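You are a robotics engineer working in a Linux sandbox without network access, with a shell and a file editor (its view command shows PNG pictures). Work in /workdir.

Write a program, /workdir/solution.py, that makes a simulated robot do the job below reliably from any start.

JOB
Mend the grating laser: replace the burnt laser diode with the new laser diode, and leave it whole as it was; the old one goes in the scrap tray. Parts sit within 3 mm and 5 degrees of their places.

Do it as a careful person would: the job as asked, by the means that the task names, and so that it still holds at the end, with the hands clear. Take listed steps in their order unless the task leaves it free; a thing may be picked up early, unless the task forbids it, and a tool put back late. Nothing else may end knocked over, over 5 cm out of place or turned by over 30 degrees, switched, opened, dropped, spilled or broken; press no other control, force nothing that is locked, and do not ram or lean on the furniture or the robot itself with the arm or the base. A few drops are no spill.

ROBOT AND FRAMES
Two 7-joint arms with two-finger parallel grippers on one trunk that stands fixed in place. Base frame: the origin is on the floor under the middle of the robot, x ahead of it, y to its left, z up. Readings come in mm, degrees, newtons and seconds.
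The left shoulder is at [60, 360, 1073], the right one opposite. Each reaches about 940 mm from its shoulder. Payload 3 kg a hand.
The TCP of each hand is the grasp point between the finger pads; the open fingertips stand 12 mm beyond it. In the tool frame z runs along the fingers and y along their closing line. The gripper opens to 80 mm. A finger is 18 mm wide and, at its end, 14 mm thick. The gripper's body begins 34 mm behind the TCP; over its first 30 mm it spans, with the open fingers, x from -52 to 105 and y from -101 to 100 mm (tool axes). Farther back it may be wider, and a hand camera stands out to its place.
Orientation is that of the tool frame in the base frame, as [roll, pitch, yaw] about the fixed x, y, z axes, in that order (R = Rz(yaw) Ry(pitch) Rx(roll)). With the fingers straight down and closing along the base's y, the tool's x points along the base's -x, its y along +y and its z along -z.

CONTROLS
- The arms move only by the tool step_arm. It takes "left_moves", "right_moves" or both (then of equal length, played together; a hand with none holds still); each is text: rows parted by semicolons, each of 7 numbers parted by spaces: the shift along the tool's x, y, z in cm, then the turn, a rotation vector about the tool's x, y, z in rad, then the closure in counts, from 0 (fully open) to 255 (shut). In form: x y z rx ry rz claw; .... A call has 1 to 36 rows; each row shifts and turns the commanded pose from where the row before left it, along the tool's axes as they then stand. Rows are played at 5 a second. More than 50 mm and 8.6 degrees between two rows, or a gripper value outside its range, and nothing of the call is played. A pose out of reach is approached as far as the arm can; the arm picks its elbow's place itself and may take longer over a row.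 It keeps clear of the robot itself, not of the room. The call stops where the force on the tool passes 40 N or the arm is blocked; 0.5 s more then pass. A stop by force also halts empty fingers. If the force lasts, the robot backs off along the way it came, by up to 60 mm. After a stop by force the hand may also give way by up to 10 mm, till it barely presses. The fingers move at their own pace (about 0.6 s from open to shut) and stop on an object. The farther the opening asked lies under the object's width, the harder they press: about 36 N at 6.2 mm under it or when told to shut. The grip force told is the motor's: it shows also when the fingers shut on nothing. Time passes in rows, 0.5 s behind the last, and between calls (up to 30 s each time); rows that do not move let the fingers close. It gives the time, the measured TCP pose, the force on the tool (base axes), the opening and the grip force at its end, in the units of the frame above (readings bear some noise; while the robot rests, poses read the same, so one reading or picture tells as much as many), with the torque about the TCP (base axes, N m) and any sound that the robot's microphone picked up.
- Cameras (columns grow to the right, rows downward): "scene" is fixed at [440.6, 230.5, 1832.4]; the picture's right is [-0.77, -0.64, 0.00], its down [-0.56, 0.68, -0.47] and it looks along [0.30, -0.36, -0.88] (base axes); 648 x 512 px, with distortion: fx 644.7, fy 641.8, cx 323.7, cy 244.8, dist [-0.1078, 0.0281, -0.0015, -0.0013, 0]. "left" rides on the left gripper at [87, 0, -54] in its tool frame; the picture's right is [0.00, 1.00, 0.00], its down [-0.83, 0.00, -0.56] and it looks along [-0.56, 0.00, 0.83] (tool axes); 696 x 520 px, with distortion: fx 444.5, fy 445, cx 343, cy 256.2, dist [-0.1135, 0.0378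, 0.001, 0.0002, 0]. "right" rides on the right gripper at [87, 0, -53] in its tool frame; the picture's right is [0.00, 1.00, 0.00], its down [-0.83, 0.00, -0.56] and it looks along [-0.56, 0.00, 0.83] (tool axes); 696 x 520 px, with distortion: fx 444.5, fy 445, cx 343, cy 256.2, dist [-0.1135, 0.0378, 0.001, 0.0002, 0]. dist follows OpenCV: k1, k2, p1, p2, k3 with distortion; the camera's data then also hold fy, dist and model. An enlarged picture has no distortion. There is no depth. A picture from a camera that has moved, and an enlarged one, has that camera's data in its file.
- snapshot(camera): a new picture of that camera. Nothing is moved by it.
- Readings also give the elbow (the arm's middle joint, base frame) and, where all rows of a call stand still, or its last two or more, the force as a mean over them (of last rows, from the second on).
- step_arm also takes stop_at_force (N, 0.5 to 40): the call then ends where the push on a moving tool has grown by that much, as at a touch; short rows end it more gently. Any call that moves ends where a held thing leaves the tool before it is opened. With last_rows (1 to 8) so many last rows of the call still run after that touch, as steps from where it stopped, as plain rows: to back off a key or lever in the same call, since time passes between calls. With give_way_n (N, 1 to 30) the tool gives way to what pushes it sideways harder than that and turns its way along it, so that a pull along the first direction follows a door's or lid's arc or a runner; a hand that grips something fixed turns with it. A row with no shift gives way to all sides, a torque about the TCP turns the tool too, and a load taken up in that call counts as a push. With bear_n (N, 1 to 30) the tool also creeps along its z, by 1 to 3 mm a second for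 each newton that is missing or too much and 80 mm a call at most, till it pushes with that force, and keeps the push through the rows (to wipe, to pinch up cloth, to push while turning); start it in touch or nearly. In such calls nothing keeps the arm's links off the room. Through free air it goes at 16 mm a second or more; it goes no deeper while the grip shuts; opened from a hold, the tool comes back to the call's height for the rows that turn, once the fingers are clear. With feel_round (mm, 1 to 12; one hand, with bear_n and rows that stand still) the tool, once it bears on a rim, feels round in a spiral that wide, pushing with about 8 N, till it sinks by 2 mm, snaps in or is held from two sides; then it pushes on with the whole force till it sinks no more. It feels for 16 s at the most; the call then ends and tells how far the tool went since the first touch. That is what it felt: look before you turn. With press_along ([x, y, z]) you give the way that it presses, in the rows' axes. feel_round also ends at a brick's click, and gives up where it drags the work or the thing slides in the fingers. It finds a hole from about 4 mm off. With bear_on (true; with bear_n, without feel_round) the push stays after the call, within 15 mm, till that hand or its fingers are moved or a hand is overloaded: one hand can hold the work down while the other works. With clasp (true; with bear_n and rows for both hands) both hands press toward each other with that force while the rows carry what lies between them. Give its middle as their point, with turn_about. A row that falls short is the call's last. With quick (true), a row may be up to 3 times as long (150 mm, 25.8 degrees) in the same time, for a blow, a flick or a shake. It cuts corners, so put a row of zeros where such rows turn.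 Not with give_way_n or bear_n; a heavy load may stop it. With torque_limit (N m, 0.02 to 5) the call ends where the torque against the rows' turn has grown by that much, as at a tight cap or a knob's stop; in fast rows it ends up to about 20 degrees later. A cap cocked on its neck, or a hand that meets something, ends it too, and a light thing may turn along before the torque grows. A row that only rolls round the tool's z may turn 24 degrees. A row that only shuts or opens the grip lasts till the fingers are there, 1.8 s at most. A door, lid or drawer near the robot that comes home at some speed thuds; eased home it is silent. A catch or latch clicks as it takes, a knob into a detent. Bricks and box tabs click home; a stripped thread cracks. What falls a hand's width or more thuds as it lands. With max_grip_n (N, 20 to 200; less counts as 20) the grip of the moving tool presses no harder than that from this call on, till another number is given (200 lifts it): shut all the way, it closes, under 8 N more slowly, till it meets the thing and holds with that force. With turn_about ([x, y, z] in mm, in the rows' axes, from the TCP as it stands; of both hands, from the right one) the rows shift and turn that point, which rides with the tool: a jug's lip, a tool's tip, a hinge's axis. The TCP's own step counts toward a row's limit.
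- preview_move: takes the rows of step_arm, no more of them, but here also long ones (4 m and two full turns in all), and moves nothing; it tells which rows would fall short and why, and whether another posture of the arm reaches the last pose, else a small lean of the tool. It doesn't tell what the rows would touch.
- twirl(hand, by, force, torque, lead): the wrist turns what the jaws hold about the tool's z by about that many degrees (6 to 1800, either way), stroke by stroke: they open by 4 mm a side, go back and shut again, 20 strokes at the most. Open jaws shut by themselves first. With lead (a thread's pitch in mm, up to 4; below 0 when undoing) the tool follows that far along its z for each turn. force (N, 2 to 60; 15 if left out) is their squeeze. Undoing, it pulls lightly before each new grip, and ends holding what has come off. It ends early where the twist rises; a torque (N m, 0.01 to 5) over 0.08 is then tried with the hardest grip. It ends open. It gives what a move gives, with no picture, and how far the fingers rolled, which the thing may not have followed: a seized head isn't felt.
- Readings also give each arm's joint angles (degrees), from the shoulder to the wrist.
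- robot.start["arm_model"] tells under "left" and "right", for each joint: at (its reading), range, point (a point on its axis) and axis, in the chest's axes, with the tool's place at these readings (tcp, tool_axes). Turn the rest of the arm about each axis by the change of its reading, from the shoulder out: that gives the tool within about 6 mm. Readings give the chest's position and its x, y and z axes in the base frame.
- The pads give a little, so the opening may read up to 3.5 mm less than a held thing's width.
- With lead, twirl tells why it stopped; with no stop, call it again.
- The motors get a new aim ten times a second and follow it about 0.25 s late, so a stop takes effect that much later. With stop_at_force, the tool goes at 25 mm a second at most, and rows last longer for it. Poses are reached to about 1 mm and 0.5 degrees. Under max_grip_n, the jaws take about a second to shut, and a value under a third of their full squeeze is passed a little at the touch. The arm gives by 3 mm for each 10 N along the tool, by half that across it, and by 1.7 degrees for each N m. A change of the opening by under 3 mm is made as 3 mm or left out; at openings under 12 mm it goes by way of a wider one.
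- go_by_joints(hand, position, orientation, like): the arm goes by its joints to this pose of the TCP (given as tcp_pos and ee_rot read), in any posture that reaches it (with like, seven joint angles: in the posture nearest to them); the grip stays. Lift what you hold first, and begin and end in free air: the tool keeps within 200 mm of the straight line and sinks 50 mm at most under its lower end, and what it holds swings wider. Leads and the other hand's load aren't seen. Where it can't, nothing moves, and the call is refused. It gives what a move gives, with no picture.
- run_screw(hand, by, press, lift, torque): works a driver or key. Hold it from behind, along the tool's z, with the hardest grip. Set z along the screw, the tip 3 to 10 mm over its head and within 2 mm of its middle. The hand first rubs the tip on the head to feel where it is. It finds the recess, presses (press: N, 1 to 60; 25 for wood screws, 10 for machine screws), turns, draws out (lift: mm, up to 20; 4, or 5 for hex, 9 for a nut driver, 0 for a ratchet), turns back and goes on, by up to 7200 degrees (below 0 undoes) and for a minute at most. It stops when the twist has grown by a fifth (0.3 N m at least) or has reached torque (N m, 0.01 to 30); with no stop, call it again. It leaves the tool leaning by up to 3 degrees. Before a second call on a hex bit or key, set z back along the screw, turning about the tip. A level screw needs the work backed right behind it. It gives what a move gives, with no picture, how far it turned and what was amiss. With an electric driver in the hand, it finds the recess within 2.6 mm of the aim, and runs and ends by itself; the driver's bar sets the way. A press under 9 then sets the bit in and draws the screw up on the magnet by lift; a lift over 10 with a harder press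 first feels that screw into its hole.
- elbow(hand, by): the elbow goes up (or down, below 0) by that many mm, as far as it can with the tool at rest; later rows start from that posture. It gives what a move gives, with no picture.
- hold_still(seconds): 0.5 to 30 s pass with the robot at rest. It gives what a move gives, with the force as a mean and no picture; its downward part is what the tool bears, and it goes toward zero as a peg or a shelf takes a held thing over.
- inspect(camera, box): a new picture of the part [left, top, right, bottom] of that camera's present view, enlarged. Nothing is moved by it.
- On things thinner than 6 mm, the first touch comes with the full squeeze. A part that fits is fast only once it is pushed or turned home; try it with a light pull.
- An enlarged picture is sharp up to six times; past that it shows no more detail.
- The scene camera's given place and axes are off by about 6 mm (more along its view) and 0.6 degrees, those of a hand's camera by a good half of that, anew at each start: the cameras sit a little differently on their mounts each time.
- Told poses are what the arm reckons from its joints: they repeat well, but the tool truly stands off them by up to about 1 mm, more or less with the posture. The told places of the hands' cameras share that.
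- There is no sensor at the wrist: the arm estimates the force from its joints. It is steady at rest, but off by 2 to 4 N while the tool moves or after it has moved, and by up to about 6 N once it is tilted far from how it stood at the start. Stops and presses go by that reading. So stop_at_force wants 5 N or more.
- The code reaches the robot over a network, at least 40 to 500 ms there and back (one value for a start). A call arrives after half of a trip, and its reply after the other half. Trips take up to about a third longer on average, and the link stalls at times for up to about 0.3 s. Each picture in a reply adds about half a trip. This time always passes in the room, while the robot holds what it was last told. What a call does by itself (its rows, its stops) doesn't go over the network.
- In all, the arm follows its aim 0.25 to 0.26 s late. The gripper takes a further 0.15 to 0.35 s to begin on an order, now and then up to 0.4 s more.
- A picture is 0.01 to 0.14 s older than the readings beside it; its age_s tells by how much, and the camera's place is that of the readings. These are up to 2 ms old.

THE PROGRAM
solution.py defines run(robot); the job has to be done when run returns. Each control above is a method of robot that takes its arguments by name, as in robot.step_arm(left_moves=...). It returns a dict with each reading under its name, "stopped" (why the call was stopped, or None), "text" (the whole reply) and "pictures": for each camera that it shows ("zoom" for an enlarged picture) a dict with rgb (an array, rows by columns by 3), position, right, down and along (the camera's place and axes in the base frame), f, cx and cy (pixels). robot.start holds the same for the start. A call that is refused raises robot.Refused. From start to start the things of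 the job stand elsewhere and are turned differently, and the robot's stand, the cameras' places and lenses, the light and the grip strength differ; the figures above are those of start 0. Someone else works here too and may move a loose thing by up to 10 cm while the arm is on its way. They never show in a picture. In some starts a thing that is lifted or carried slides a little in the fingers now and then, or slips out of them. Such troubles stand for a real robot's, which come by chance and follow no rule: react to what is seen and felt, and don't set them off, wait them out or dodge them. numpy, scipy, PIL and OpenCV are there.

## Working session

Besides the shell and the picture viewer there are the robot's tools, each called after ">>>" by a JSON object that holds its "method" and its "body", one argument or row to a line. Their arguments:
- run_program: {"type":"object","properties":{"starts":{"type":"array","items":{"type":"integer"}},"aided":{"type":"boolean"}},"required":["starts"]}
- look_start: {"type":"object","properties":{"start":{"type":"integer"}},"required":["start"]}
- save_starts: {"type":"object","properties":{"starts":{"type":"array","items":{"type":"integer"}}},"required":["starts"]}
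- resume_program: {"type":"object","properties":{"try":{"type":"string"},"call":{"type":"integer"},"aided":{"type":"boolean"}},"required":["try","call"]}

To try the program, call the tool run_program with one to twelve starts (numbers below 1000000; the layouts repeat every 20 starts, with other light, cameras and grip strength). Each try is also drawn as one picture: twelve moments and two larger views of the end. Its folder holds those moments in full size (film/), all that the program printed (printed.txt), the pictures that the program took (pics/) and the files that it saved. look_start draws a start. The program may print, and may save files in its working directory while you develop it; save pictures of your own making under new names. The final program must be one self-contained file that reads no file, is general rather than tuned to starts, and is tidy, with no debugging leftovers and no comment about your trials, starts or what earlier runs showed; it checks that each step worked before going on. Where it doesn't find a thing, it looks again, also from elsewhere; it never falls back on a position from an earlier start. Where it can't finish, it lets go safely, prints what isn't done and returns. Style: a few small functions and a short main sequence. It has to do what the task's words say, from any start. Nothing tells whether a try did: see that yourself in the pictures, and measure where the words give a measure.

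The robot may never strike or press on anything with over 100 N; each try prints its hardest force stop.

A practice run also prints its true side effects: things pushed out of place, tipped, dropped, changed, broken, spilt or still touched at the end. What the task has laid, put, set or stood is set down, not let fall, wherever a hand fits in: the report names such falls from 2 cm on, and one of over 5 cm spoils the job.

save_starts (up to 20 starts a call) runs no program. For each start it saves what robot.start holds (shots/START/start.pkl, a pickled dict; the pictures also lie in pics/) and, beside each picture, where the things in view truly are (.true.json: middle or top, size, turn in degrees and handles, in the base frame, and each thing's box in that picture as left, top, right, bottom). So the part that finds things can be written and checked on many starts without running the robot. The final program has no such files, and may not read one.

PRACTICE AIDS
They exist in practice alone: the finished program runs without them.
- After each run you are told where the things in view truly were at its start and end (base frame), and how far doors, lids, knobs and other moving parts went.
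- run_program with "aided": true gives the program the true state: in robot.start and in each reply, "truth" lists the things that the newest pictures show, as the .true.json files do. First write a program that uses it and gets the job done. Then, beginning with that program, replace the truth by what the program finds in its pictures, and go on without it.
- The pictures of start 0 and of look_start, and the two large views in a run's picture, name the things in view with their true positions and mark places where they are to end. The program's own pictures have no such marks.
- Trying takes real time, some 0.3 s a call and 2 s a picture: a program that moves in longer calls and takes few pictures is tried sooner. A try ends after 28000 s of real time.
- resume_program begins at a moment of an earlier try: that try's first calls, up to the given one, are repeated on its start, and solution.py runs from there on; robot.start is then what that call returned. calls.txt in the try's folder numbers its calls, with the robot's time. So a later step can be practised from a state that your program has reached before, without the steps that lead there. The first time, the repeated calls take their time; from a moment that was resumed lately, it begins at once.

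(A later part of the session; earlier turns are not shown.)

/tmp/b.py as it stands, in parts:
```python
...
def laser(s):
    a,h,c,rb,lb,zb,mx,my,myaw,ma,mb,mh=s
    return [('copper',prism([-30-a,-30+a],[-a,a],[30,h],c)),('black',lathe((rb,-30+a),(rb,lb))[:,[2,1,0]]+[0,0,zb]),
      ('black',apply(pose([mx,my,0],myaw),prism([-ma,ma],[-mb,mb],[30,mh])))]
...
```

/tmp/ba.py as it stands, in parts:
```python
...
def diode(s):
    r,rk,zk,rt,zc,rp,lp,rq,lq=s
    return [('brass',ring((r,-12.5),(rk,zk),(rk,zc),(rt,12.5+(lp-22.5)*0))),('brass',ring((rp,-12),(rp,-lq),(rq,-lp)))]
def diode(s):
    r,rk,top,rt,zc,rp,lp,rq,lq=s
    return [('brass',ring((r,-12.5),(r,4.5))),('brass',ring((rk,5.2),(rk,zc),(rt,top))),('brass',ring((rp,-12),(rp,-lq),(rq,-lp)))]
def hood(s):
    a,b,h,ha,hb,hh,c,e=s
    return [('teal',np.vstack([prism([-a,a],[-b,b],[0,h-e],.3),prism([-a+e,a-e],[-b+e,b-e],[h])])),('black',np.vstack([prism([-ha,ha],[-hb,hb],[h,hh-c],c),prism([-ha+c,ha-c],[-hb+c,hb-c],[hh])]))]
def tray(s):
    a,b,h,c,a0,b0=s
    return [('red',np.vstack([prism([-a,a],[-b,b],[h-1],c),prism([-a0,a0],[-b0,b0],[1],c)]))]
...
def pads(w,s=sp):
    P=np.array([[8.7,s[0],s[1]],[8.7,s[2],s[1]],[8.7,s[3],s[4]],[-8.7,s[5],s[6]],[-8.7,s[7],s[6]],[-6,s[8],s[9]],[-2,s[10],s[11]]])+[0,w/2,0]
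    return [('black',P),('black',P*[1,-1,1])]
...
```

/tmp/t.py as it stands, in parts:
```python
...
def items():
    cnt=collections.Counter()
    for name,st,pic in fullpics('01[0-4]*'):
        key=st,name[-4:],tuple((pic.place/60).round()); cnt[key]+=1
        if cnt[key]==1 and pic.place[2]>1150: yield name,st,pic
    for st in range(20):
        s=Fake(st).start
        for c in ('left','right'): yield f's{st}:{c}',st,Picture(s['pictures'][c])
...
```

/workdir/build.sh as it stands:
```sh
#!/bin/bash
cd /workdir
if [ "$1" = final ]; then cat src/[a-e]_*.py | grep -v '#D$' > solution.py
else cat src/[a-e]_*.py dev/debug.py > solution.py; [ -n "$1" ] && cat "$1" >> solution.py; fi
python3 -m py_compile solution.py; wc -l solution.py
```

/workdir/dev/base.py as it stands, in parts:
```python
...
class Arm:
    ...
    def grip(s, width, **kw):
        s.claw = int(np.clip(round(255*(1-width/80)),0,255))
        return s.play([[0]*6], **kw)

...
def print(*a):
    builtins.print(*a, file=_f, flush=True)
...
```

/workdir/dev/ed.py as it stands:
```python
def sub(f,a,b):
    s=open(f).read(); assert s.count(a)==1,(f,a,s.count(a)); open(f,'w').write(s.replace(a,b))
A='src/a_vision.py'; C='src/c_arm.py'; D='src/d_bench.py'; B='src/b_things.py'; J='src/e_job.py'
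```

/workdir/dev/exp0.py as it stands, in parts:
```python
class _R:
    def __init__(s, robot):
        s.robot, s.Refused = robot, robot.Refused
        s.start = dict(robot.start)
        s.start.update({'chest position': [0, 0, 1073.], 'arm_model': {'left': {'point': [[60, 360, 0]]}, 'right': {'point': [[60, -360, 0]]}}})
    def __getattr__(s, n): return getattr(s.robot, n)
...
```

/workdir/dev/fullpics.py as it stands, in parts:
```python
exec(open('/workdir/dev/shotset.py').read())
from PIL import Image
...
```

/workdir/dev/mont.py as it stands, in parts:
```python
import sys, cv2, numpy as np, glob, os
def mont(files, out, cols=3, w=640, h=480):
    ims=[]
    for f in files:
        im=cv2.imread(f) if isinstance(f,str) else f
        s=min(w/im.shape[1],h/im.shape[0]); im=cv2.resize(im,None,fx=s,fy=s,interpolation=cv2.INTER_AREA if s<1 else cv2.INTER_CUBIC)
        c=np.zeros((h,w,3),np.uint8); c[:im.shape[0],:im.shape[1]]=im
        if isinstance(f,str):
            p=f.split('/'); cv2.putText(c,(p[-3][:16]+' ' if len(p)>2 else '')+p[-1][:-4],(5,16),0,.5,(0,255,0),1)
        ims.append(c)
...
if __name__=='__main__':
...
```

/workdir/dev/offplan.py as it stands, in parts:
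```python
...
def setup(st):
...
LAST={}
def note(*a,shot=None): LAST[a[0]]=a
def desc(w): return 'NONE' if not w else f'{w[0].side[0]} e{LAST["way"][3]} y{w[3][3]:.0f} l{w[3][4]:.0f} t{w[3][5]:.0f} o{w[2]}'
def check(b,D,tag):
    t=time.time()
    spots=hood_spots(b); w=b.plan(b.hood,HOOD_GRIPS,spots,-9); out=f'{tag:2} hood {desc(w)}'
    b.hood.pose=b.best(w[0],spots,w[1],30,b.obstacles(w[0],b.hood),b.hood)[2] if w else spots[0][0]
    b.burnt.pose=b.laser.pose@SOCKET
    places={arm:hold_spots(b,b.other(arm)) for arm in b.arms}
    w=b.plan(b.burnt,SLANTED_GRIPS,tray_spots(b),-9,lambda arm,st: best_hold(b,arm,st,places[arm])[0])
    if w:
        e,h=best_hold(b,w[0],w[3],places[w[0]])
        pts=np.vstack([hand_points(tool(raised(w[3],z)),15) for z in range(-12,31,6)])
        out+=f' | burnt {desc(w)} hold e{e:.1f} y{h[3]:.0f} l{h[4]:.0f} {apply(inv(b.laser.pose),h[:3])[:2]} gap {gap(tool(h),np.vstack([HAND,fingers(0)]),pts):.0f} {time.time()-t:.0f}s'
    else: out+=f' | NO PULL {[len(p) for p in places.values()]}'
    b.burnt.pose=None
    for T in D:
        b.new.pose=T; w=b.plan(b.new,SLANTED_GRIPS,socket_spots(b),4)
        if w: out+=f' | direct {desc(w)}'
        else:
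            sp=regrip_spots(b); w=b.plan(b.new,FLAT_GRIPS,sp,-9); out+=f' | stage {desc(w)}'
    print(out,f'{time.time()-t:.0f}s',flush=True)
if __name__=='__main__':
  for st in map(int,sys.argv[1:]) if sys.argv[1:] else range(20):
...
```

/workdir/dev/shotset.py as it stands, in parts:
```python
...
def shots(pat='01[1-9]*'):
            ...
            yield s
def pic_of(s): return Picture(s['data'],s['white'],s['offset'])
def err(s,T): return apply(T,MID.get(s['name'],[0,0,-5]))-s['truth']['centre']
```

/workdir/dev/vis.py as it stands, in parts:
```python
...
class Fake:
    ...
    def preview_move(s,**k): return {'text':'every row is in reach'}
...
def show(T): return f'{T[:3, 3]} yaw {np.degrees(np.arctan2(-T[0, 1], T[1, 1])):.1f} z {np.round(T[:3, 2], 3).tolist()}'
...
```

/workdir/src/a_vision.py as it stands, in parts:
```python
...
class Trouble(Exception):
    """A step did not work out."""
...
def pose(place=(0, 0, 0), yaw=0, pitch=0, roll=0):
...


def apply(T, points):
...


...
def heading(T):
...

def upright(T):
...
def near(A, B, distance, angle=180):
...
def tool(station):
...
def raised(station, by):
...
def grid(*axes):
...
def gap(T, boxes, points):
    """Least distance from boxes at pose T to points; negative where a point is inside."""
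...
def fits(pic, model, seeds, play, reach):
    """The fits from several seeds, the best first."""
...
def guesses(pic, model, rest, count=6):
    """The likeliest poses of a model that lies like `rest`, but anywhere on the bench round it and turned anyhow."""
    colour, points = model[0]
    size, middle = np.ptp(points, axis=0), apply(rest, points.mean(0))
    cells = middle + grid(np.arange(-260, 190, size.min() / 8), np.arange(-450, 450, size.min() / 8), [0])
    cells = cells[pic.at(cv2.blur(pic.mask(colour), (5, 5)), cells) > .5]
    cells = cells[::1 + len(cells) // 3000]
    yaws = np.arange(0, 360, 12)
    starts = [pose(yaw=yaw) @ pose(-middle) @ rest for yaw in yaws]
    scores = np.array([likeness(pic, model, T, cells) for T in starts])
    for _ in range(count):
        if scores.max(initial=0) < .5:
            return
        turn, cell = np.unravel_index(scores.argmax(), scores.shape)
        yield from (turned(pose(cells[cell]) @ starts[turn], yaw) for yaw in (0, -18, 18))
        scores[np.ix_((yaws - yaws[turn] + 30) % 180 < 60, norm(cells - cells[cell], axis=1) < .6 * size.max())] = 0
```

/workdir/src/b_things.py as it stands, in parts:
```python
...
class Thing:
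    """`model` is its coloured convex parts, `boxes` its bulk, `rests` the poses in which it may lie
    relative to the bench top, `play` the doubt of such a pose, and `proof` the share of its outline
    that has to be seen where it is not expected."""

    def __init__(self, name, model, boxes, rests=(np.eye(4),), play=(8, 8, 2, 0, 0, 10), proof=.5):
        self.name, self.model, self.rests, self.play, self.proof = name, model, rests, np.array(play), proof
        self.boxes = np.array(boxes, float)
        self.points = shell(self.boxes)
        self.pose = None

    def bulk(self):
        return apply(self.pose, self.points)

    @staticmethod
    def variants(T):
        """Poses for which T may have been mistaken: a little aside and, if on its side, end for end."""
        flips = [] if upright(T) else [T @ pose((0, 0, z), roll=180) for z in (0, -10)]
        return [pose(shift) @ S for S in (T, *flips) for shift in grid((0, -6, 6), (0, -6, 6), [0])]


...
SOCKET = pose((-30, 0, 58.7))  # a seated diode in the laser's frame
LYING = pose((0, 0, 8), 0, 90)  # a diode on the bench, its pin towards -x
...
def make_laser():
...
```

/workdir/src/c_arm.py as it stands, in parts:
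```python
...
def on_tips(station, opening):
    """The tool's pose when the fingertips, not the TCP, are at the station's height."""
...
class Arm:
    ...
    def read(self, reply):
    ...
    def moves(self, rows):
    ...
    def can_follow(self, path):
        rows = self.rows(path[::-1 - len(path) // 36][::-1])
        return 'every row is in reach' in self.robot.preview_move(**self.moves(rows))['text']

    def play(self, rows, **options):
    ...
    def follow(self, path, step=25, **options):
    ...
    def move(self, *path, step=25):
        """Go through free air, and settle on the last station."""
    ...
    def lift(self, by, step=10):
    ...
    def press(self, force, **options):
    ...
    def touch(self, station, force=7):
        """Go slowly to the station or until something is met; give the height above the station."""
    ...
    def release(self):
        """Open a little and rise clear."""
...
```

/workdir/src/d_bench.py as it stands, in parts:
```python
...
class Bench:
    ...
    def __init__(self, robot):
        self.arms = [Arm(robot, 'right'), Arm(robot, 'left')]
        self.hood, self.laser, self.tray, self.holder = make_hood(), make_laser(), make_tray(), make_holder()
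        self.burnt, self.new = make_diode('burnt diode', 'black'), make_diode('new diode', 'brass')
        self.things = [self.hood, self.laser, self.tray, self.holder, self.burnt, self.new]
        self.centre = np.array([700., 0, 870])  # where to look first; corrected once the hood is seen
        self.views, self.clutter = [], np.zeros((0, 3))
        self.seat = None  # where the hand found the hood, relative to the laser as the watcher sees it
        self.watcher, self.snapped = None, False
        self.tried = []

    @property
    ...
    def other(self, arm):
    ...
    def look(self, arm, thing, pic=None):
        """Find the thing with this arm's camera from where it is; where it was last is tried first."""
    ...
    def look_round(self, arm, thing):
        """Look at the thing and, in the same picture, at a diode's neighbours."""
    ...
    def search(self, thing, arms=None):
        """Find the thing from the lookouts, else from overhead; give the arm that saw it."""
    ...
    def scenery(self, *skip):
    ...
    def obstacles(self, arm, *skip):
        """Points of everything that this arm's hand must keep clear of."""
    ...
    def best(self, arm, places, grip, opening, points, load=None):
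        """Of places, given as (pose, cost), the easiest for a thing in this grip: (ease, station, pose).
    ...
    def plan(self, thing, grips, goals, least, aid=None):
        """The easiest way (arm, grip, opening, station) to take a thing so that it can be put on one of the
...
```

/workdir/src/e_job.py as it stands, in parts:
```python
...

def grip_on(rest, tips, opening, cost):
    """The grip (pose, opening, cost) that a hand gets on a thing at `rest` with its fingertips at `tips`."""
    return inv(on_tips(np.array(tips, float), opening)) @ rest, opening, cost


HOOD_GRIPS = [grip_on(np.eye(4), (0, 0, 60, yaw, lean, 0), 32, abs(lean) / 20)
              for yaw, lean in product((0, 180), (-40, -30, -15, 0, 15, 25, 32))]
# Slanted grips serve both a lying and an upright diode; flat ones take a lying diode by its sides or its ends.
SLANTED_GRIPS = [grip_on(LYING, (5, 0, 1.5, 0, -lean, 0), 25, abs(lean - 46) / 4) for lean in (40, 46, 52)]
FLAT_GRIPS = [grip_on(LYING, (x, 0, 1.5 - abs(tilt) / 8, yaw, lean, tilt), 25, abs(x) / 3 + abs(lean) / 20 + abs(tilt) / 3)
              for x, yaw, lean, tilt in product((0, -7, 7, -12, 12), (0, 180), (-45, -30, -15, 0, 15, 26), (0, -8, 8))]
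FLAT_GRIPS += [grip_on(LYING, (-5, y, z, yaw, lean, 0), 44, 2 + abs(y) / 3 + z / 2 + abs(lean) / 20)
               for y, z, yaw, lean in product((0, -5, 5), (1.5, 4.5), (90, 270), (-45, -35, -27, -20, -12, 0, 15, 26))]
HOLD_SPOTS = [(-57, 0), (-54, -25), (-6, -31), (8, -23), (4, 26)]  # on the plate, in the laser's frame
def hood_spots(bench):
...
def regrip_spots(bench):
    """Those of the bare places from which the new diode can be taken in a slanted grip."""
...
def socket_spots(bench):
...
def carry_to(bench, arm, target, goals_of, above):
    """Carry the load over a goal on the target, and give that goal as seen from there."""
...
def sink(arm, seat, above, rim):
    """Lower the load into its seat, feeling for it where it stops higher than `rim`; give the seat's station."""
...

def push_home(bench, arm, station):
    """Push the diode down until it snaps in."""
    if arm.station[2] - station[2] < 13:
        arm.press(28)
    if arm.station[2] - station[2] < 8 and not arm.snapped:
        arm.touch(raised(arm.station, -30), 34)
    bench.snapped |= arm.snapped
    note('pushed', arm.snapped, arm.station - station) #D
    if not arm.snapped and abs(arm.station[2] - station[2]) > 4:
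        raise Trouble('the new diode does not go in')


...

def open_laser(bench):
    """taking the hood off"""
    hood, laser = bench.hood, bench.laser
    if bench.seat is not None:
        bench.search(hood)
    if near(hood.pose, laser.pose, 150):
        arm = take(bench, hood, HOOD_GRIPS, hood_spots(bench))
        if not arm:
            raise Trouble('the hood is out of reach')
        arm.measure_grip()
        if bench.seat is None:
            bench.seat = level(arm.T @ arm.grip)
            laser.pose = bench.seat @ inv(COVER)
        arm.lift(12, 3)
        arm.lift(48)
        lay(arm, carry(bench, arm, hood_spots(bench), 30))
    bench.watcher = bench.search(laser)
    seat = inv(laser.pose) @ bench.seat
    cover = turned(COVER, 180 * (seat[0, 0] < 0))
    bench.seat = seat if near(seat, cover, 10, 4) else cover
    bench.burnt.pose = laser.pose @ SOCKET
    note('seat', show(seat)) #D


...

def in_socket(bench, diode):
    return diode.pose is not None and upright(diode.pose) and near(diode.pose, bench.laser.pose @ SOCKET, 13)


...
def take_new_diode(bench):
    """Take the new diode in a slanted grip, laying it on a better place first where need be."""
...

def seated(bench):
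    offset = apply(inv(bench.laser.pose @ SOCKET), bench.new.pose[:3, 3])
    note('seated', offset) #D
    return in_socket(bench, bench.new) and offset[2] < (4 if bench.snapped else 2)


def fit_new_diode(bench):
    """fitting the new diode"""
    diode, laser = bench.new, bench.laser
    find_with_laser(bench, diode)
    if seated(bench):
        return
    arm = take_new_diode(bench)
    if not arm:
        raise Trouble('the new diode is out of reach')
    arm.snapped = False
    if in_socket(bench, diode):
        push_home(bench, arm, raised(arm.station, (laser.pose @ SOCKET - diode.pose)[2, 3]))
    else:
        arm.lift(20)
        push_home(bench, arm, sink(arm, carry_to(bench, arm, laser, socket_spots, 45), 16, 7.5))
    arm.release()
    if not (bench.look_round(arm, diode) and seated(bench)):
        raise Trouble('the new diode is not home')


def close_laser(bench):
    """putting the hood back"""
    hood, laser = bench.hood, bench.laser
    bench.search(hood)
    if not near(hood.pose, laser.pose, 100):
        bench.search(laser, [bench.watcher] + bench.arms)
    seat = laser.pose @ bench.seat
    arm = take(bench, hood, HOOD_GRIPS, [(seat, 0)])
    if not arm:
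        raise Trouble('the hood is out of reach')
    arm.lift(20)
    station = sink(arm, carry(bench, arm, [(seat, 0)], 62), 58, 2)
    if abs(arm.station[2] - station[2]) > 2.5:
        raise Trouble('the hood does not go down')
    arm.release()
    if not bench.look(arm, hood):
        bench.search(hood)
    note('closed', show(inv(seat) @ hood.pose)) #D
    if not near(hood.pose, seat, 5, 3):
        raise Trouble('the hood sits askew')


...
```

>>> {"method": "resume_program", "body": {
  "try": "015_start18",
  "call": 123,
  "aided": true
}}

```text
start 18: the program ran to its end; ended at 442 s after 98 calls; force stops 0; side effects: none; picture: runs/018_start18/film.png
truly, at the start (base frame, mm): grating laser middle [795.0, -117.0, 895.0], turned -144.0 degrees; laser hood middle [794.0, -116.0, 932.0], turned -144.0 degrees; new laser diode middle [641.0, -77.0, 878.0], turned 119.0 degrees; ecdl scrap top [640.0, -163.0, 874.0], turned 84.0 degrees; ball driver middle [697.0, 163.0, 881.0], turned 80.0 degrees; diode holder middle [640.0, -32.0, 879.0], turned -90.0 degrees; scrap tray middle [640.0, -163.0, 881.0], turned 84.0 degrees; cap middle [1020.0, 150.0, 999.0], turned 0.0 degrees; lab bottle middle [1020.0, 150.0, 938.0], turned 0.0 degrees; white lint-free cloth middle [782.0, -348.0, 871.0], its own corners [[665.0, -479.0, 874.0], [904.0, -467.0, 871.0], [894.0, -225.0, 871.0], [655.0, -237.0, 871.0]], 100% lying open
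truly, at the end (base frame, mm): grating laser middle [795.0, -117.0, 895.0], turned -145.0 degrees; laser hood middle [809.0, -366.0, 909.0], turned -145.0 degrees; new laser diode middle [820.0, -99.0, 928.0], turned -151.0 degrees; burnt laser diode middle [635.0, -161.0, 882.0], turned 78.0 degrees; ecdl scrap top [640.0, -163.0, 874.0], turned 84.0 degrees; scrap tray middle [640.0, -163.0, 881.0], turned 84.0 degrees; diode holder middle [640.0, -32.0, 879.0], turned -90.0 degrees; white lint-free cloth middle [782.0, -348.0, 870.0], its own corners [[665.0, -479.0, 874.0], [904.0, -467.0, 871.0], [894.0, -225.0, 871.0], [655.0, -237.0, 871.0]], 100% lying open; ball driver middle [697.0, 163.0, 881.0], turned 80.0 degrees; laser leaflet middle [1031.0, -303.0, 1003.0], turned -93.0 degrees; top tool cabinet drawer middle [782.0, -290.0, 744.0], slid to 0.0 (shut 0.0, open 445.0); cap middle [1020.0, 150.0, 999.0], turned 0.0 degrees; lab bottle middle [1020.0, 150.0, 938.0], turned 0.0 degrees; second tool cabinet drawer middle [782.0, -290.0, 609.0], slid to 0.0 (shut 0.0, open 445.0)
truly, parts that move: top tool cabinet drawer slides from 0 (shut) to 445 (open) mm: 0 at the start, 0 to 0 on the way, 0 at the end; second tool cabinet drawer slides from 0 (shut) to 445 (open) mm: 0 at the start, 0 to 0 on the way, 0 at the end; third tool cabinet drawer slides from 0 (shut) to 445 (open) mm: 0 at the start, 0 to 0 on the way, 0 at the end
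rim [ 818.3 -109.5  943.7   83.6   49.8    0. ] F [0] g None  [([820.0, -100.0, 933.0], -143.0, 0)]
0 0 at [-0.2  0. ] -> [ 0.3 -0.3  8.6] | -1.6 -1.6 at [-1.5 -1.4] -> [-1.5 -1.3  9.9] | -1.6 -0.8 at [-2.1 -0.8] -> [-0.3 -0.6  8.5] | -1.6 0.0 at [-1.5  0. ] -> [-0.8 -0.4  9.3] | -1.6 0.8 at [-1.8  1.1] -> [-1.5  0.9  9.5] | -1.6 1.6 at [-1.6  1.2] -> [-1.3  2.1  9.6] | -0.8 -1.6 at [-1.1 -1.4] -> [-0.3 -2.2  8.4] | -0.8 -0.8 at [ 0.  -1.1] -> [-0.5 -0.4  8.8] | -0.8 0.0 at [-0.9 -0.6] -> [-0.5  0.   8.6] | -0.8 0.8 at [-1.  1.] -> [-0.3  0.2  8.1] | -0.8 1.6 at [-0.9  1.2] -> [-0.1  1.9  8.7] | 0.0 -1.6 at [-0.1 -1.5] -> [-0.1 -1.1  8.7] | 0.0 -0.8 at [ 0.1 -1.2] -> [ 0.5 -1.4  9.2] | 0.0 0.0 at [0.4 0.5] -> [-0.1 -0.2  8.6] | 0.0 0.8 at [-0.1  0. ] -> [0.2 1.  8.1] | 0.0 1.6 at [0.4 1.5] -> [0.2 2.  7.9] | 0.8 -1.6 at [ 0.6 -2. ] -> [ 1.2 -1.   8.7] | 0.8 -0.8 at [ 1.1 -1.3] -> [ 0.3 -0.1  8.3] | 0.8 0.0 at [ 1.1 -1. ] -> [0.5 1.3 7.5] | 0.8 0.8 at [0.9 1. ] -> [0.3 0.5 7.4] | 0.8 1.6 at [1.  1.2] -> [0.5 1.2 7.8] | 1.6 -1.6 at [ 1.6 -1.5] -> [ 1.6 -1.4  8.5] | 1.6 -0.8 at [ 1.7 -1.4] -> [ 2.1 -0.3  8.6] | 1.6 0.0 at [1.8 0.1] -> [0.6 0.4 7.8] | 1.6 0.8 at [0.8 0.6] -> [1.3 0.9 8.2] | 1.6 1.6 at [1.7 1.6] -> [1.1 1.5 8.3] | [(np.float64(-0.8), np.float64(0.8)), (np.float64(0.0), np.float64(0.8)), (np.float64(0.0), np.float64(1.6)), (np.float64(0.8), np.float64(0.0)), (np.float64(0.8), np.float64(0.8)), (np.float64(0.8), np.float64(1.6)), (np.float64(1.6), np.float64(0.0)), (np.float64(1.6), np.float64(0.8))]
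probed [ 819.7 -107.3  946.9   83.5   49.5    0.8] F [0] g None  [([821.0, -98.0, 938.0], -149.0, 6)]
6.399999999999864
in [ 819.3 -108.2  940.3   83.8   49.9    0.3] F [0] g None  [([820.0, -99.0, 931.0], -149.0, 4)]
[-5.2, -4.1, 13.6]
press14 [ 819.1 -108.2  937.7   84.1   50.2   -0. ] F [0] g None  [([820.0, -99.0, 929.0], -149.0, 4)]
[-6.8, -3.9, 17.8]
press18 [ 819.4 -108.4  937.1   84.2   50.4   -0.1] F [0] g None  [([820.0, -99.0, 929.0], -149.0, 4)]
[-7.4, -3.7, 21.0]
press22 [ 819.5 -108.3  936.5   84.3   50.5   -0.2] F [0] g None  [([820.0, -99.0, 928.0], -150.0, 5)]
[-8.6, -3.9, 25.9]
press26 [ 819.2 -108.   933.2   83.7   50.5    0.1] F [0] g None  [([820.0, -99.0, 928.0], -150.0, 5)]
[-10.1, -2.9, 30.0]
press30 [ 819.  -108.   930.5   83.8   50.4   -0. ] F [0] g None  [([820.0, -99.0, 928.0], -151.0, 4)]
released [ 819.5 -108.   975.5   83.3   50.2    0.7] F [0] g None  [([820.0, -99.0, 928.0], -151.0, 4)]
```

```bash
cd /workdir; python3 dev/mont.py /tmp/m.png 4 440 runs/015_start18/shot029.jpg runs/017_start18/x0.png runs/017_start18/x1.png runs/017_start18/x2.png; grep -hE 'grip new diode|sink new|felt|pushed|look .* new diode.* 92[0-9]\.' runs/01[345]*/debug.txt | grep -vE 'tilt (89|9[01])' | sed -E 's/ +/ /g; s/ z \[0.0, 0.0, 1.0\]//' | cut -c1-135 | head -60
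```

```text
[314] grip new diode 0.80 [-0.1 0.2 0.8] yaw -0.0 z [0.003, -0.004, 1.0] ERR [-0.9 0.8 -1.3] tyaw 116.0 tilt 2 shot141
[317] sink new diode short 8.4 [ 0.2 -0.4 8.4 -0.1 0. 0.3] 
[318] felt [-0.3 0.1 -0.2 -0.5 2.4 0.5] 
[323] look right new diode 0.74 0.68 [819.1 -98.9 928.1] yaw -27.1 ERR [-0.9 1.1 -0.9] tyaw 114.0 tilt 2 shot144
[345] felt [-1.6 -2. -1.8 0.5 0.3 -0.1] 
[215] grip new diode 0.76 [-1.1 -0.1 -0.2] yaw -0.0 z [0.005, -0.001, 1.0] ERR [-0.6 2.1 -0.6] tyaw -41.0 tilt 0 shot080
[219] sink new diode short 6.4 [-0.1 0.2 6.4 0. -0.2 -0.4] 
[220] felt [-0.9 2. 1.6 0.6 0.4 0.4] 
[255] grip new diode 0.89 [-1.4 -0.6 1.1] yaw -0.0 z [0.01, 0.005, 1.0] ERR [-0.2 1.1 -1.1] tyaw -40.0 tilt 3 shot097
[258] sink new diode short 9.7 [-0.5 0.3 9.7 -0. 0. -0. ] 
[259] felt [ 0.2 0.3 -0.2 -1.2 2.5 1.1] 
[264] look right new diode 0.77 0.67 [798.6 -94.5 927.6] yaw 55.0 ERR [ 0.6 1.5 -1.4] tyaw -41.0 tilt 4 shot100
[288] felt [ 0.2 0.5 -2.3 -0.2 -1. 0.9] 
[169] grip new diode 0.86 [-0.4 -0.2 -1.3] yaw 0.0 z [-0.004, 0.016, 1.0] ERR [ 0.4 -1.1 -0.8] tyaw -127.0 tilt 1 shot042
[172] sink new diode short 5.4 [-0.2 0.2 5.4 0. -0.1 0. ] 
[173] pushed True [ 0.4 -0. -3. 0.9 0.9 -1. ] 
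[178] look right new diode 0.68 0.66 [743.3 -0.2 928.4] yaw 72.7 ERR [ 0.3 -0.2 -0.6] tyaw -126.0 tilt 1 shot044
[204] felt [-0.2 -0.4 0.6 0.1 0.2 0.1] 
[193] grip new diode 0.74 [-0.4 -0.1 0.4] yaw 0.0 z [0.007, 0.007, 1.0] ERR [-0.3 0.2 -1.2] tyaw 93.0 tilt 1 shot059
[197] sink new diode short 5.7 [-0. -0.5 5.7 0.2 0.2 -0.1] 
[198] pushed True [ 0.1 -0.6 -0.1 -0.7 0.8 0.7] 
[203] look left new diode 0.75 0.61 [756.3 16.2 927. ] yaw -77.1 ERR [-0.7 0.2 -2. ] tyaw 94.0 tilt 0 shot061
[155] grip new diode 0.86 [0.4 0.1 1.3] yaw 0.0 z [-0.003, 0.002, 1.0] ERR [0.1 0.1 0.2] tyaw -146.0 tilt 0 shot040
[158] sink new diode short 9.8 [ 0.5 0.5 9.8 -0.3 -0.1 0.2] 
[159] felt [ 0.9 2. 4.2 0.6 0.3 -1.2] 
[160] pushed True [ 0.7 1.6 -0.1 1.4 1.3 -2.1] 
[165] look right new diode 0.75 0.67 [ 734.9 -106.4 928.7] yaw 51.8 ERR [-0.1 -0.4 -0.3] tyaw -140.0 tilt 3 shot042
[130] grip new diode 0.77 [-0.1 -0.1 -0.6] yaw 0.0 z [0.002, 0.005, 1.0] ERR [0.2 0.9 0.6] tyaw -142.0 tilt 1 shot029
[134] sink new diode short 6.1 [ 0. -0.1 6.1 0.3 0.1 -0.2] 
[135] pushed True [ 0.1 -0.5 -2.2 -0.9 0.9 1. ] 
[140] look left new diode 0.72 0.66 [781.5 32.7 928.1] yaw -78.7 ERR [ 0.5 0.7 -0.9] tyaw -143.0 tilt 0 shot031
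[163] felt [-1.5 -1. 1.4 -0.5 1.2 0.3] 
[160] grip new diode 0.76 [-0.2 -0. -1.2] yaw -0.0 z [-0.004, -0.002, 1.0] ERR [-0.7 0.6 -1.1] tyaw -179.0 tilt 0 shot036
[164] sink new diode short 6.1 [-0.2 0.1 6.1 -0.2 0. 0. ] 
[165] pushed True [-0.2 0.3 -0.2 -1.2 0.8 0.9] 
[170] look left new diode 0.73 0.65 [760.7 101.8 927.4] yaw -78.5 ERR [-0.3 0.8 -1.6] tyaw 180.0 tilt 0 shot038
[196] felt [-0.8 -6.8 -1. -0.3 0.2 -0.3] 
[218] felt [-1.1 -4.3 -2.2 -0.3 0.6 -0.1] 
[241] felt [-3.1 -4.7 -1.8 -1.1 1.3 0.5] 
[264] felt [-1.3 -4.3 -2.1 -1. 0.1 -0.1] 
[287] felt [-2.3 3.8 1.8 -3.2 0.1 0.5] 
[127] grip new diode 0.74 [ 0.1 0.5 -1.3] yaw -0.0 z [0.005, -0.0, 1.0] ERR [ 0.3 0.9 -1.3] tyaw 93.0 tilt 0 shot028
[131] sink new diode short 6.1 [-0.3 -0.4 6.1 -0. -0. -0.2] 
[132] pushed True [-0.3 -0.4 0.1 -0.9 0.9 1.1] 
[137] look left new diode 0.73 0.57 [777.1 -60.1 926.2] yaw -77.4 ERR [ 1.1 -0.1 -2.8] tyaw 93.0 tilt 0 shot030
[133] grip new diode 0.75 [-1.1 0. -0.5] yaw 0.0 z [-0.006, -0.005, 1.0] ERR [-0.5 -0. -1. ] tyaw 71.0 tilt 1 shot031
[137] sink new diode short 5.6 [-0.1 0.3 5.6 -0.1 0.1 0.2] 
[138] pushed True [-0. 0.4 -0.3 -0.8 1. 0.8] 
[143] look left new diode 0.75 0.61 [756.5 14.6 926.6] yaw -65.0 ERR [-0.5 -1.4 -2.4] tyaw 71.0 tilt 0 shot033
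[168] felt [-2.7 -1.1 1.9 0.1 -0.2 -0. ] 
[120] grip new diode 0.82 [ 0.4 -0.6 -0.9] yaw -0.0 z [-0.006, 0.004, 1.0] ERR [ 0. -0.5 -1. ] tyaw -143.0 tilt 0 shot029
[123] sink new diode short 9.8 [-0.2 -0.6 9.8 -0.1 0.1 -0.4] 
[124] felt [1.2 1.6 3.6 0.3 0.3 0.3] 
[126] pushed False [ 0.6 1.8 -3.2 1. 1.2 -0.1] 
[130] look right new diode 0.53 0.46 [ 820. -104. 925.2] yaw 86.2 ERR [-0. -5. -8.8] tyaw -148.0 tilt 4 shot031
[131] look right new diode 0.36 0.45 [820.4 -99. 925.1] yaw 85.3 ERR [ 0.4 0. -8.9] tyaw -148.0 tilt 4 shot032
[140] look right new diode 0.40 0.64 [830.9 -91.6 929.6] yaw -145.9 ERR [10.9 7.4 -4.4] tyaw -148.0 tilt 4 shot039
```

View /tmp/m.png

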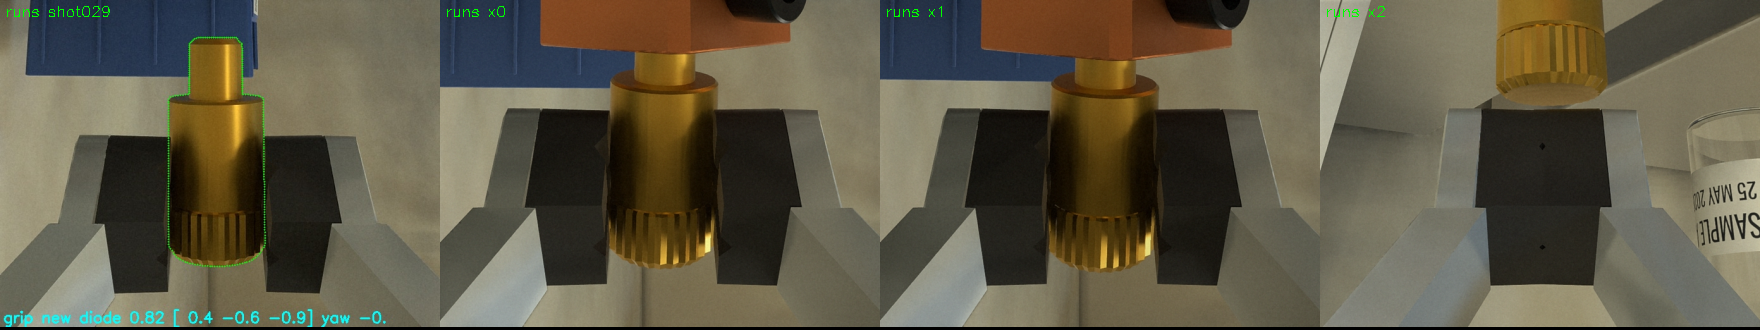

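```bash
cd /workdir; export OMP_NUM_THREADS=1 OPENBLAS_NUM_THREADS=1; cat > /tmp/t2.py <<'EOF'
exec(open('/workdir/dev/shotset.py').read())
import collections
H=make_laser(); R=collections.defaultdict(list)
for s in shots('01[45]*'):
    if s['name']=='laser' and s['T'] is not None and s['truth'] and s['data']['position'][2]>1200 and "'right'" in s['note'] and norm(err(s,s['T']))<12:
        R[s['id'].split(':')[0]].append(s)
for k,L in R.items():
    L=[L[0],L[1],L[-1]]; out=k+f' moved {np.array(L[-1]["truth"]["centre"])-L[0]["truth"]["centre"]} {L[-1]["truth"]["yaw"]-L[0]["truth"]["yaw"]}'
    for play in (None,(8,8,2,0,0,10),(8,8,0,0,0,10)):
        P=[]
        for s in L:
            T=s['T'].copy()
            if play:
                T[2,3]=870; pic=pic_of(s); T=fits(pic,H.model,H.variants(T),np.array(play),3)[0][1]
            P.append([*T[:3,3],heading(T)])
        P=np.array(P); out+=f' | {P[1]-P[0]} {P[2]-P[0]}'
    print(out.replace('  ',' '))
EOF
python3 /tmp/t2.py
```

```text
014_13 moved [0. 0. 0.] 0.0 | [ 0.2 0.2 -0.1 0. ] [ 0.4 0.6 -0.8 0.1] | [ 0. 0. 0. -0.] [ 0.1 0.4 -0.5 0.1] | [ 0.1 0.1 0. -0. ] [-0.5 -0.2 0. -0. ]
014_14 moved [0. 0. 0.] 0.0 | [ 0.6 0.6 -0.6 0.1] [ 0.3 0.4 -0.5 0.2] | [ 0.  0.1 -0. -0. ] [ 0.  0.2 -0.3 0.1] | [-0.  0.1 0.  0. ] [-0.3 -0.  0.  0.1]
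014_17 moved [1. 0. 0.] 0.0 | [ 0.1 0.1 -0.1 0. ] [-0.2 -0.1 -0.2 -0.1] | [-0. -0. 0. 0.] [ 0.3 0.3 -0.5 0. ] | [-0. 0. 0. 0.] [-0.2 -0.1 0.  0. ]
014_5 moved [0. 0. 0.] 0.0 | [ 0.6 0.5 -0.5 0.1] [ 0.1 0.  0.2 -0. ] | [-0.2 -0.2 0.2 -0. ] [-0.3 -0.3 0.5 -0.1] | [ 0. 0. 0. -0.] [0.3 0.3 0. 0.1]
015_10 moved [0. 0. 0.] 0.0 | [ 0.2 0.2 -0.3 0. ] [ 1.8 1.6 -1.9 0. ] | [-0. 0. -0. 0.] [ 0.4 0.4 -0.4 0. ] | [-0. 0. 0. 0.] [ 0.1 -0.  0.  0. ]
015_13 moved [0. 0. 0.] 0.0 | [ 0.6 0.5 -0.5 0.1] [ 1.  1.1 -1.  0.2] | [-0.1 -0.2 0.2 -0. ] [ 0.  0.3 -0.1 0. ] | [0.1 0. 0. 0. ] [-0.1 0.2 0.  0. ]
015_15 moved [1. 0. 0.] 0.0 | [ 1.  0.9 -1.  0.2] [ 1.6 1.3 -1.4 0.1] | [-0.3 -0.3 0.2 -0.1] [-0.1 -0.1 0.1 -0.2] | [-0.1 -0.1 0. -0. ] [ 0. -0.  0. -0.2]
015_17 moved [0. 0. 0.] 0.0 | [-0.1 -0.1 0.1 -0. ] [ 1.9 1.8 -2.4 0.3] | [ 0. 0. -0. -0.] [-0.5 -0.3 -0.1 0.1] | [ 0.  0.  0. -0.1] [-0.5 -0.3 0. -0. ]
015_18 moved [0. 0. 0.] -1.0 | [-0.3 -0.2 0.3 -0. ] [-0.3 -0.  0.3 -0.1] | [-0.1 0.  0.1 -0. ] [-0.5 -0.3 0.5 -0.1] | [-0. 0. 0. -0.] [-0.  0.2 0. -0.1]
015_7 moved [-1. 0. 0.] 0.0 | [ 0.8 0.7 -0.8 0.2] [ 1.8 1.7 -1.7 0.4] | [ 0.3 0.3 -0.3 0.1] [ 0.1 0.2 -0.1 0.1] | [-0. -0. 0. -0.] [0. 0.1 0. 0.1]
```

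```bash
cd /workdir; cat > /tmp/e.py <<'EOF'
exec(open('dev/ed.py').read())
sub(A,"np.arange(-260, 190, size.min() / 8)","np.arange(-260, 260, size.min() / 8)")
sub(B,'''    @staticmethod
    def variants(T):
        """Poses for which T may have been mistaken: a little aside and, if on its side, end for end."""
        flips = [] if upright(T) else [T @ pose((0, 0, z), roll=180) for z in (0, -10)]
        return [pose(shift) @ S for S in (T, *flips) for shift in grid((0, -6, 6), (0, -6, 6), [0])]
''','''    def variants(self, T):
        """Poses for which T may have been mistaken: a little aside and, of a diode, higher or end for end."""
        twins = [pose((0, 0, z)) for z in (5, 10)] if upright(T) else [pose((0, 0, z), roll=180) for z in (0, -10)]
        poses = [T] + [T @ twin for twin in twins if self.name.endswith('diode')]
        return [pose(shift) @ S for S in poses for shift in grid((0, -6, 6), (0, -6, 6), [0])]
''')
sub(C,"""        return 'every row is in reach' in self.robot.preview_move(**self.moves(rows))['text']
""","""        return re.search('every row is in reach|the other arm', self.robot.preview_move(**self.moves(rows))['text'])
""")
sub(D,"""        self.watcher, self.snapped = None, False
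        self.tried = []
""","""        self.watcher, self.tried = self.arms[0], []
""")
sub(J,"""def grip_on(rest, tips, opening, cost):
    \"\"\"The grip (pose, opening, cost) that a hand gets on a thing at `rest` with its fingertips at `tips`.\"\"\"
    return inv(on_tips(np.array(tips, float), opening)) @ rest, opening, cost
""","""def grip_on(rest, tips, opening, cost):
    \"\"\"The grip (pose, opening, cost) that a hand gets on a thing at `rest` with its fingertips at `tips`.\"\"\"
    return inv(on_tips(np.array(tips, float), opening)) @ rest, opening, cost


def secure(grip):
    \"\"\"Whether enough of a diode's body lies well inside the pads.\"\"\"
    x, _, z = apply(grip[0], grid([0], [0], range(-12, 13))).T
    return np.sum((np.abs(x) < 6.5) & (z < 8.6)) > 4
""")
sub(J,"(-40, -30, -15, 0, 15, 25, 32))]","(-40, -30, -15, 0, 10, 20))]")
sub(J,"grip_on(LYING, (5, 0, 1.5, 0, -lean, 0)","grip_on(LYING, (5, 0, .5, 0, -lean, 0)")
sub(J,"(x, 0, 1.5 - abs(tilt) / 8, yaw, lean, tilt)","(x, 0, .5, yaw, lean, tilt)")
sub(J,"product((0, -5, 5), (1.5, 4.5), (90, 270), (-45, -35, -27, -20, -12, 0, 15, 26))]","product((0, -5, 5), (.5, 3), (90, 270), (-45, -35, -27, -20, -12, 0, 15, 26))]\nFLAT_GRIPS = list(filter(secure, FLAT_GRIPS))")
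sub(J,'''def push_home(bench, arm, station):
    """Push the diode down until it snaps in."""
    if arm.station[2] - station[2] < 13:
        arm.press(28)
    if arm.station[2] - station[2] < 8 and not arm.snapped:
        arm.touch(raised(arm.station, -30), 34)
    bench.snapped |= arm.snapped
    note('pushed', arm.snapped, arm.station - station) #D
    if not arm.snapped and abs(arm.station[2] - station[2]) > 4:
        raise Trouble('the new diode does not go in')
''','''def push_home(arm, station):
    """Stand the diode upright over its socket and push, rocking it until it snaps in or withstands a light pull."""
    arm.snapped = False
    for rock in (0, -1.5, 1.5):
        if not arm.snapped and arm.station[2] - station[2] < 8.5:
            arm.move(np.array([*(station[:2] + rock * tool(station)[:2, 2]), arm.station[2], *station[3:]]))
            arm.press(27)
            note('pushed', arm.snapped, arm.station - station) #D
    if not (arm.snapped or arm.follow([raised(arm.station, 12)], 2, stop_at_force=8)['stopped']):
        raise Trouble('the new diode does not go in')
''')
sub(J,'''def seated(bench):
    offset = apply(inv(bench.laser.pose @ SOCKET), bench.new.pose[:3, 3])
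    note('seated', offset) #D
    return in_socket(bench, bench.new) and offset[2] < (4 if bench.snapped else 2)


''','')
sub(J,'''    if seated(bench):
        return
    arm = take_new_diode(bench)
    if not arm:
        raise Trouble('the new diode is out of reach')
    arm.snapped = False
    if in_socket(bench, diode):
        push_home(bench, arm, raised(arm.station, (laser.pose @ SOCKET - diode.pose)[2, 3]))
    else:
        arm.lift(20)
        push_home(bench, arm, sink(arm, carry_to(bench, arm, laser, socket_spots, 45), 16, 7.5))
    arm.release()
    if not (bench.look_round(arm, diode) and seated(bench)):
        raise Trouble('the new diode is not home')
''','''    arm = take_new_diode(bench)
    if not arm:
        raise Trouble('the new diode is out of reach')
    if in_socket(bench, diode):
        push_home(arm, arm.station)
    else:
        arm.lift(20)
        push_home(arm, sink(arm, carry_to(bench, arm, laser, socket_spots, 45), 16, 7.5))
    arm.release()
    if not (bench.look_round(arm, diode) and in_socket(bench, diode, 3.5)):
        raise Trouble('the new diode is not home')
''')
sub(J,'''def in_socket(bench, diode):
    return diode.pose is not None and upright(diode.pose) and near(diode.pose, bench.laser.pose @ SOCKET, 13)
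''','''def in_socket(bench, diode, within=13):
    if diode.pose is not None: note('in socket', diode.name, apply(inv(bench.laser.pose @ SOCKET), diode.pose[:3, 3])) #D
    return diode.pose is not None and upright(diode.pose) and near(diode.pose, bench.laser.pose @ SOCKET, within)
''')
sub(J,"""    bench.watcher = bench.search(laser)
    seat = inv(laser.pose) @ bench.seat
""","""    seat = inv(watch_laser(bench)) @ bench.seat
""")
sub(J,'''def open_laser(bench):
''','''def watch_laser(bench):
    """The laser's pose, always seen in the same way so that the errors of two looks cancel."""
    bench.laser.pose[2, 3] = bench.height
    bench.watcher = bench.search(bench.laser, [bench.watcher, bench.other(bench.watcher)])
    return bench.laser.pose


def open_laser(bench):
''')
sub(J,"""    if not near(hood.pose, laser.pose, 100):
        bench.search(laser, [bench.watcher] + bench.arms)
    seat = laser.pose @ bench.seat
""","""    seat = (laser.pose if near(hood.pose, laser.pose, 70) else watch_laser(bench)) @ bench.seat
""")
sub(J,"""    if not bench.look(arm, hood):
        bench.search(hood)
    note('closed', show(inv(seat) @ hood.pose)) #D
    if not near(hood.pose, seat, 5, 3):
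        raise Trouble('the hood sits askew')
""","""    seen = bench.look(arm, hood)
    note('closed', show(inv(seat) @ hood.pose)) #D
    if not (seen and near(hood.pose, seat, 8, 4) and hood.pose[2, 3] - seat[2, 3] < 2.5):
        raise Trouble('the hood sits askew')
""")
EOF
python3 /tmp/e.py && ./build.sh; grep -h closed runs/01[345]*/debug.txt | sed -E 's/ +/ /g' | cut -c1-70
cat > dev/mc.py <<'EOF'
src=open('/workdir/dev/offplan.py').read(); exec(src[:src.index("if __name__")])
def samples(st,b,Tr,n):
    rng=np.random.default_rng(st); d=Tr['new laser diode']; out=[]
    cx,cy=Tr['white lint-free cloth']['centre'][:2]
    while len(out)<n:
        a=rng.uniform(0,2*np.pi); p=np.array(d['centre'][:2])+rng.uniform(50,100)*np.array([np.cos(a),np.sin(a)])
        T=pose([*p,870],rng.uniform(0,360))@LYING@pose((0,0,5))
        if not(cx-185<p[0]<cx+115 and p[1]<cy+345): continue
        pts=np.vstack([t.bulk() for t in (b.laser,b.tray,b.holder,b.hood)])
        if gap(T,b.new.boxes,pts)<8 or (np.abs(apply(inv(b.tray.pose),T[:3,3])[:2])<(45,35)).all() or (np.abs(apply(inv(b.laser.pose),T[:3,3])[:2])<(66,42)).all(): continue
        out.append(T)
    return out
for st in map(int,sys.argv[2:]):
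    b,Tr=setup(st); t=time.time()
    spots=hood_spots(b); w=b.plan(b.hood,HOOD_GRIPS,spots,-9); out=f'{st:2} hood {desc(w)}'
    b.hood.pose=b.best(w[0],spots,w[1],30,b.obstacles(w[0],b.hood),b.hood)[2] if w else spots[0][0]
    for T in samples(st,b,Tr,int(sys.argv[1])):
        b.new.pose=T; w=b.plan(b.new,SLANTED_GRIPS,socket_spots(b),4)
        if w: out+=' | D'
        else:
            sp=regrip_spots(b); w=b.plan(b.new,FLAT_GRIPS,sp,-9); out+=f' | {desc(w)}'
            if not w or float(LAST['way'][3])<0: out+=f' @{T[:2,3]} ax{np.degrees(np.arctan2(T[1,2],T[0,2])):.0f} gap{gap(T,b.new.boxes,b.scenery(b.new)):.0f}'
    print(out,f'{time.time()-t:.0f}s',flush=True)
EOF
export OMP_NUM_THREADS=1 OPENBLAS_NUM_THREADS=1; (python3 dev/mc.py 6 $(seq 0 2 19) > /tmp/o0 2>&1 & python3 dev/mc.py 6 $(seq 1 2 19) > /tmp/o1 2>&1; wait); cat /tmp/o0 /tmp/o1 | sort -n
```

```text
1183 solution.py
[349] closed [-0. 0.9 -1. ] yaw -0.9 z [0.001, -0.004, 1.0] 
[291] closed [-3.2 0.6 -1.6] yaw -0.2 z [-0.003, -0.004, 1.0] 
[207] closed [-0. -0.8 1.2] yaw -0.0 z [-0.001, 0.003, 1.0] 
[189] closed [ 0.4 -0.4 0.2] yaw 0.1 z [-0.004, 0.005, 1.0] 
[166] closed [-1.9 -0.3 2. ] yaw -0.3 z [-0.004, 0.002, 1.0] 
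[199] closed [ 4.8 -1. -1.8] yaw -0.7 z [-0.004, 0.0, 1.0] 
[221] closed [ 4.7 -0.8 -1.9] yaw -0.3 z [-0.003, -0.001, 1.0] 
[244] closed [ 4.8 -2.1 -2.1] yaw -1.2 z [-0.001, -0.002, 1.0] 
[267] closed [ 5. -1.3 -2.2] yaw -1.2 z [-0.002, -0.003, 1.0] 
[291] closed [-0. -0.9 1.2] yaw -2.5 z [-0.021, 0.001, 1.0] 
[164] closed [-1.4 0.8 1. ] yaw -0.2 z [0.004, 0.006, 1.0] 
[171] closed [-0.5 2.3 2.6] yaw -0.2 z [-0.001, -0.002, 1.0] 
[179] closed [-1.4 0.2 0.1] yaw 0.1 z [0.008, -0.002, 1.0] 
             ~~~~~~~^^^^^^^^^^^^^^^^^^^^^^^^^^
          ~~^^^^^^^^^^^^^^^^^^^^^^^^^
    cx,cy=Tr['white lint-free cloth']['centre'][:2]
    for T in samples(st,b,Tr,int(sys.argv[1])):
  File "/workdir/dev/mc.py", line 17, in <module>
  File "/workdir/dev/mc.py", line 4, in samples
KeyError: 'white lint-free cloth'
Traceback (most recent call last):
11 hood r e9.1 y83 l20 t0 o32 | r e6.6 y-32 l-0 t0 o44 | D | r e4.9 y173 l-30 t0 o25 | r e8.8 y174 l-0 t0 o25 | r e7.7 y61 l-0 t0 o25 | r e8.8 y-35 l-0 t0 o25 5s
13 hood l e5.5 y-90 l20 t0 o32 | l e5.6 y-157 l-0 t0 o44 | l e7.7 y-66 l-0 t0 o25 | l e5.6 y-89 l-0 t0 o44 | l e7.7 y-120 l-0 t0 o25 | l e7.7 y-62 l-0 t0 o25 | r e6.5 y4 l-0 t0 o44 5s
15 hood r e9.6 y93 l10 t0 o32 | r e5.0 y53 l15 t0 o25 | r e5.7 y32 l15 t0 o44 | r e1.4 y35 l15 t-0 o25 | r e3.9 y117 l-0 t-8 o25 | r e2.2 y181 l-30 t0 o25 | r e6.5 y63 l15 t0 o25 4s
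17 hood r e9.6 y81 l10 t-0 o32 | r e6.1 y63 l-0 t-8 o25 | r e8.8 y8 l-0 t0 o25 | r e6.4 y22 l-0 t0 o44 | r e6.5 y-25 l-0 t0 o44 | r e3.9 y34 l15 t0 o44 | r e5.2 y-22 l-0 t0 o25 5s
19 hood l e5.8 y-90 l20 t0 o32 | l e7.8 y-101 l-0 t0 o25 | l e6.9 y-53 l15 t0 o25 | r e8.7 y-14 l-0 t0 o25 | r e6.0 y154 l-12 t0 o44 | l e5.8 y50 l-30 t0 o25 | l e5.7 y-110 l-0 t0 o44 7s
```

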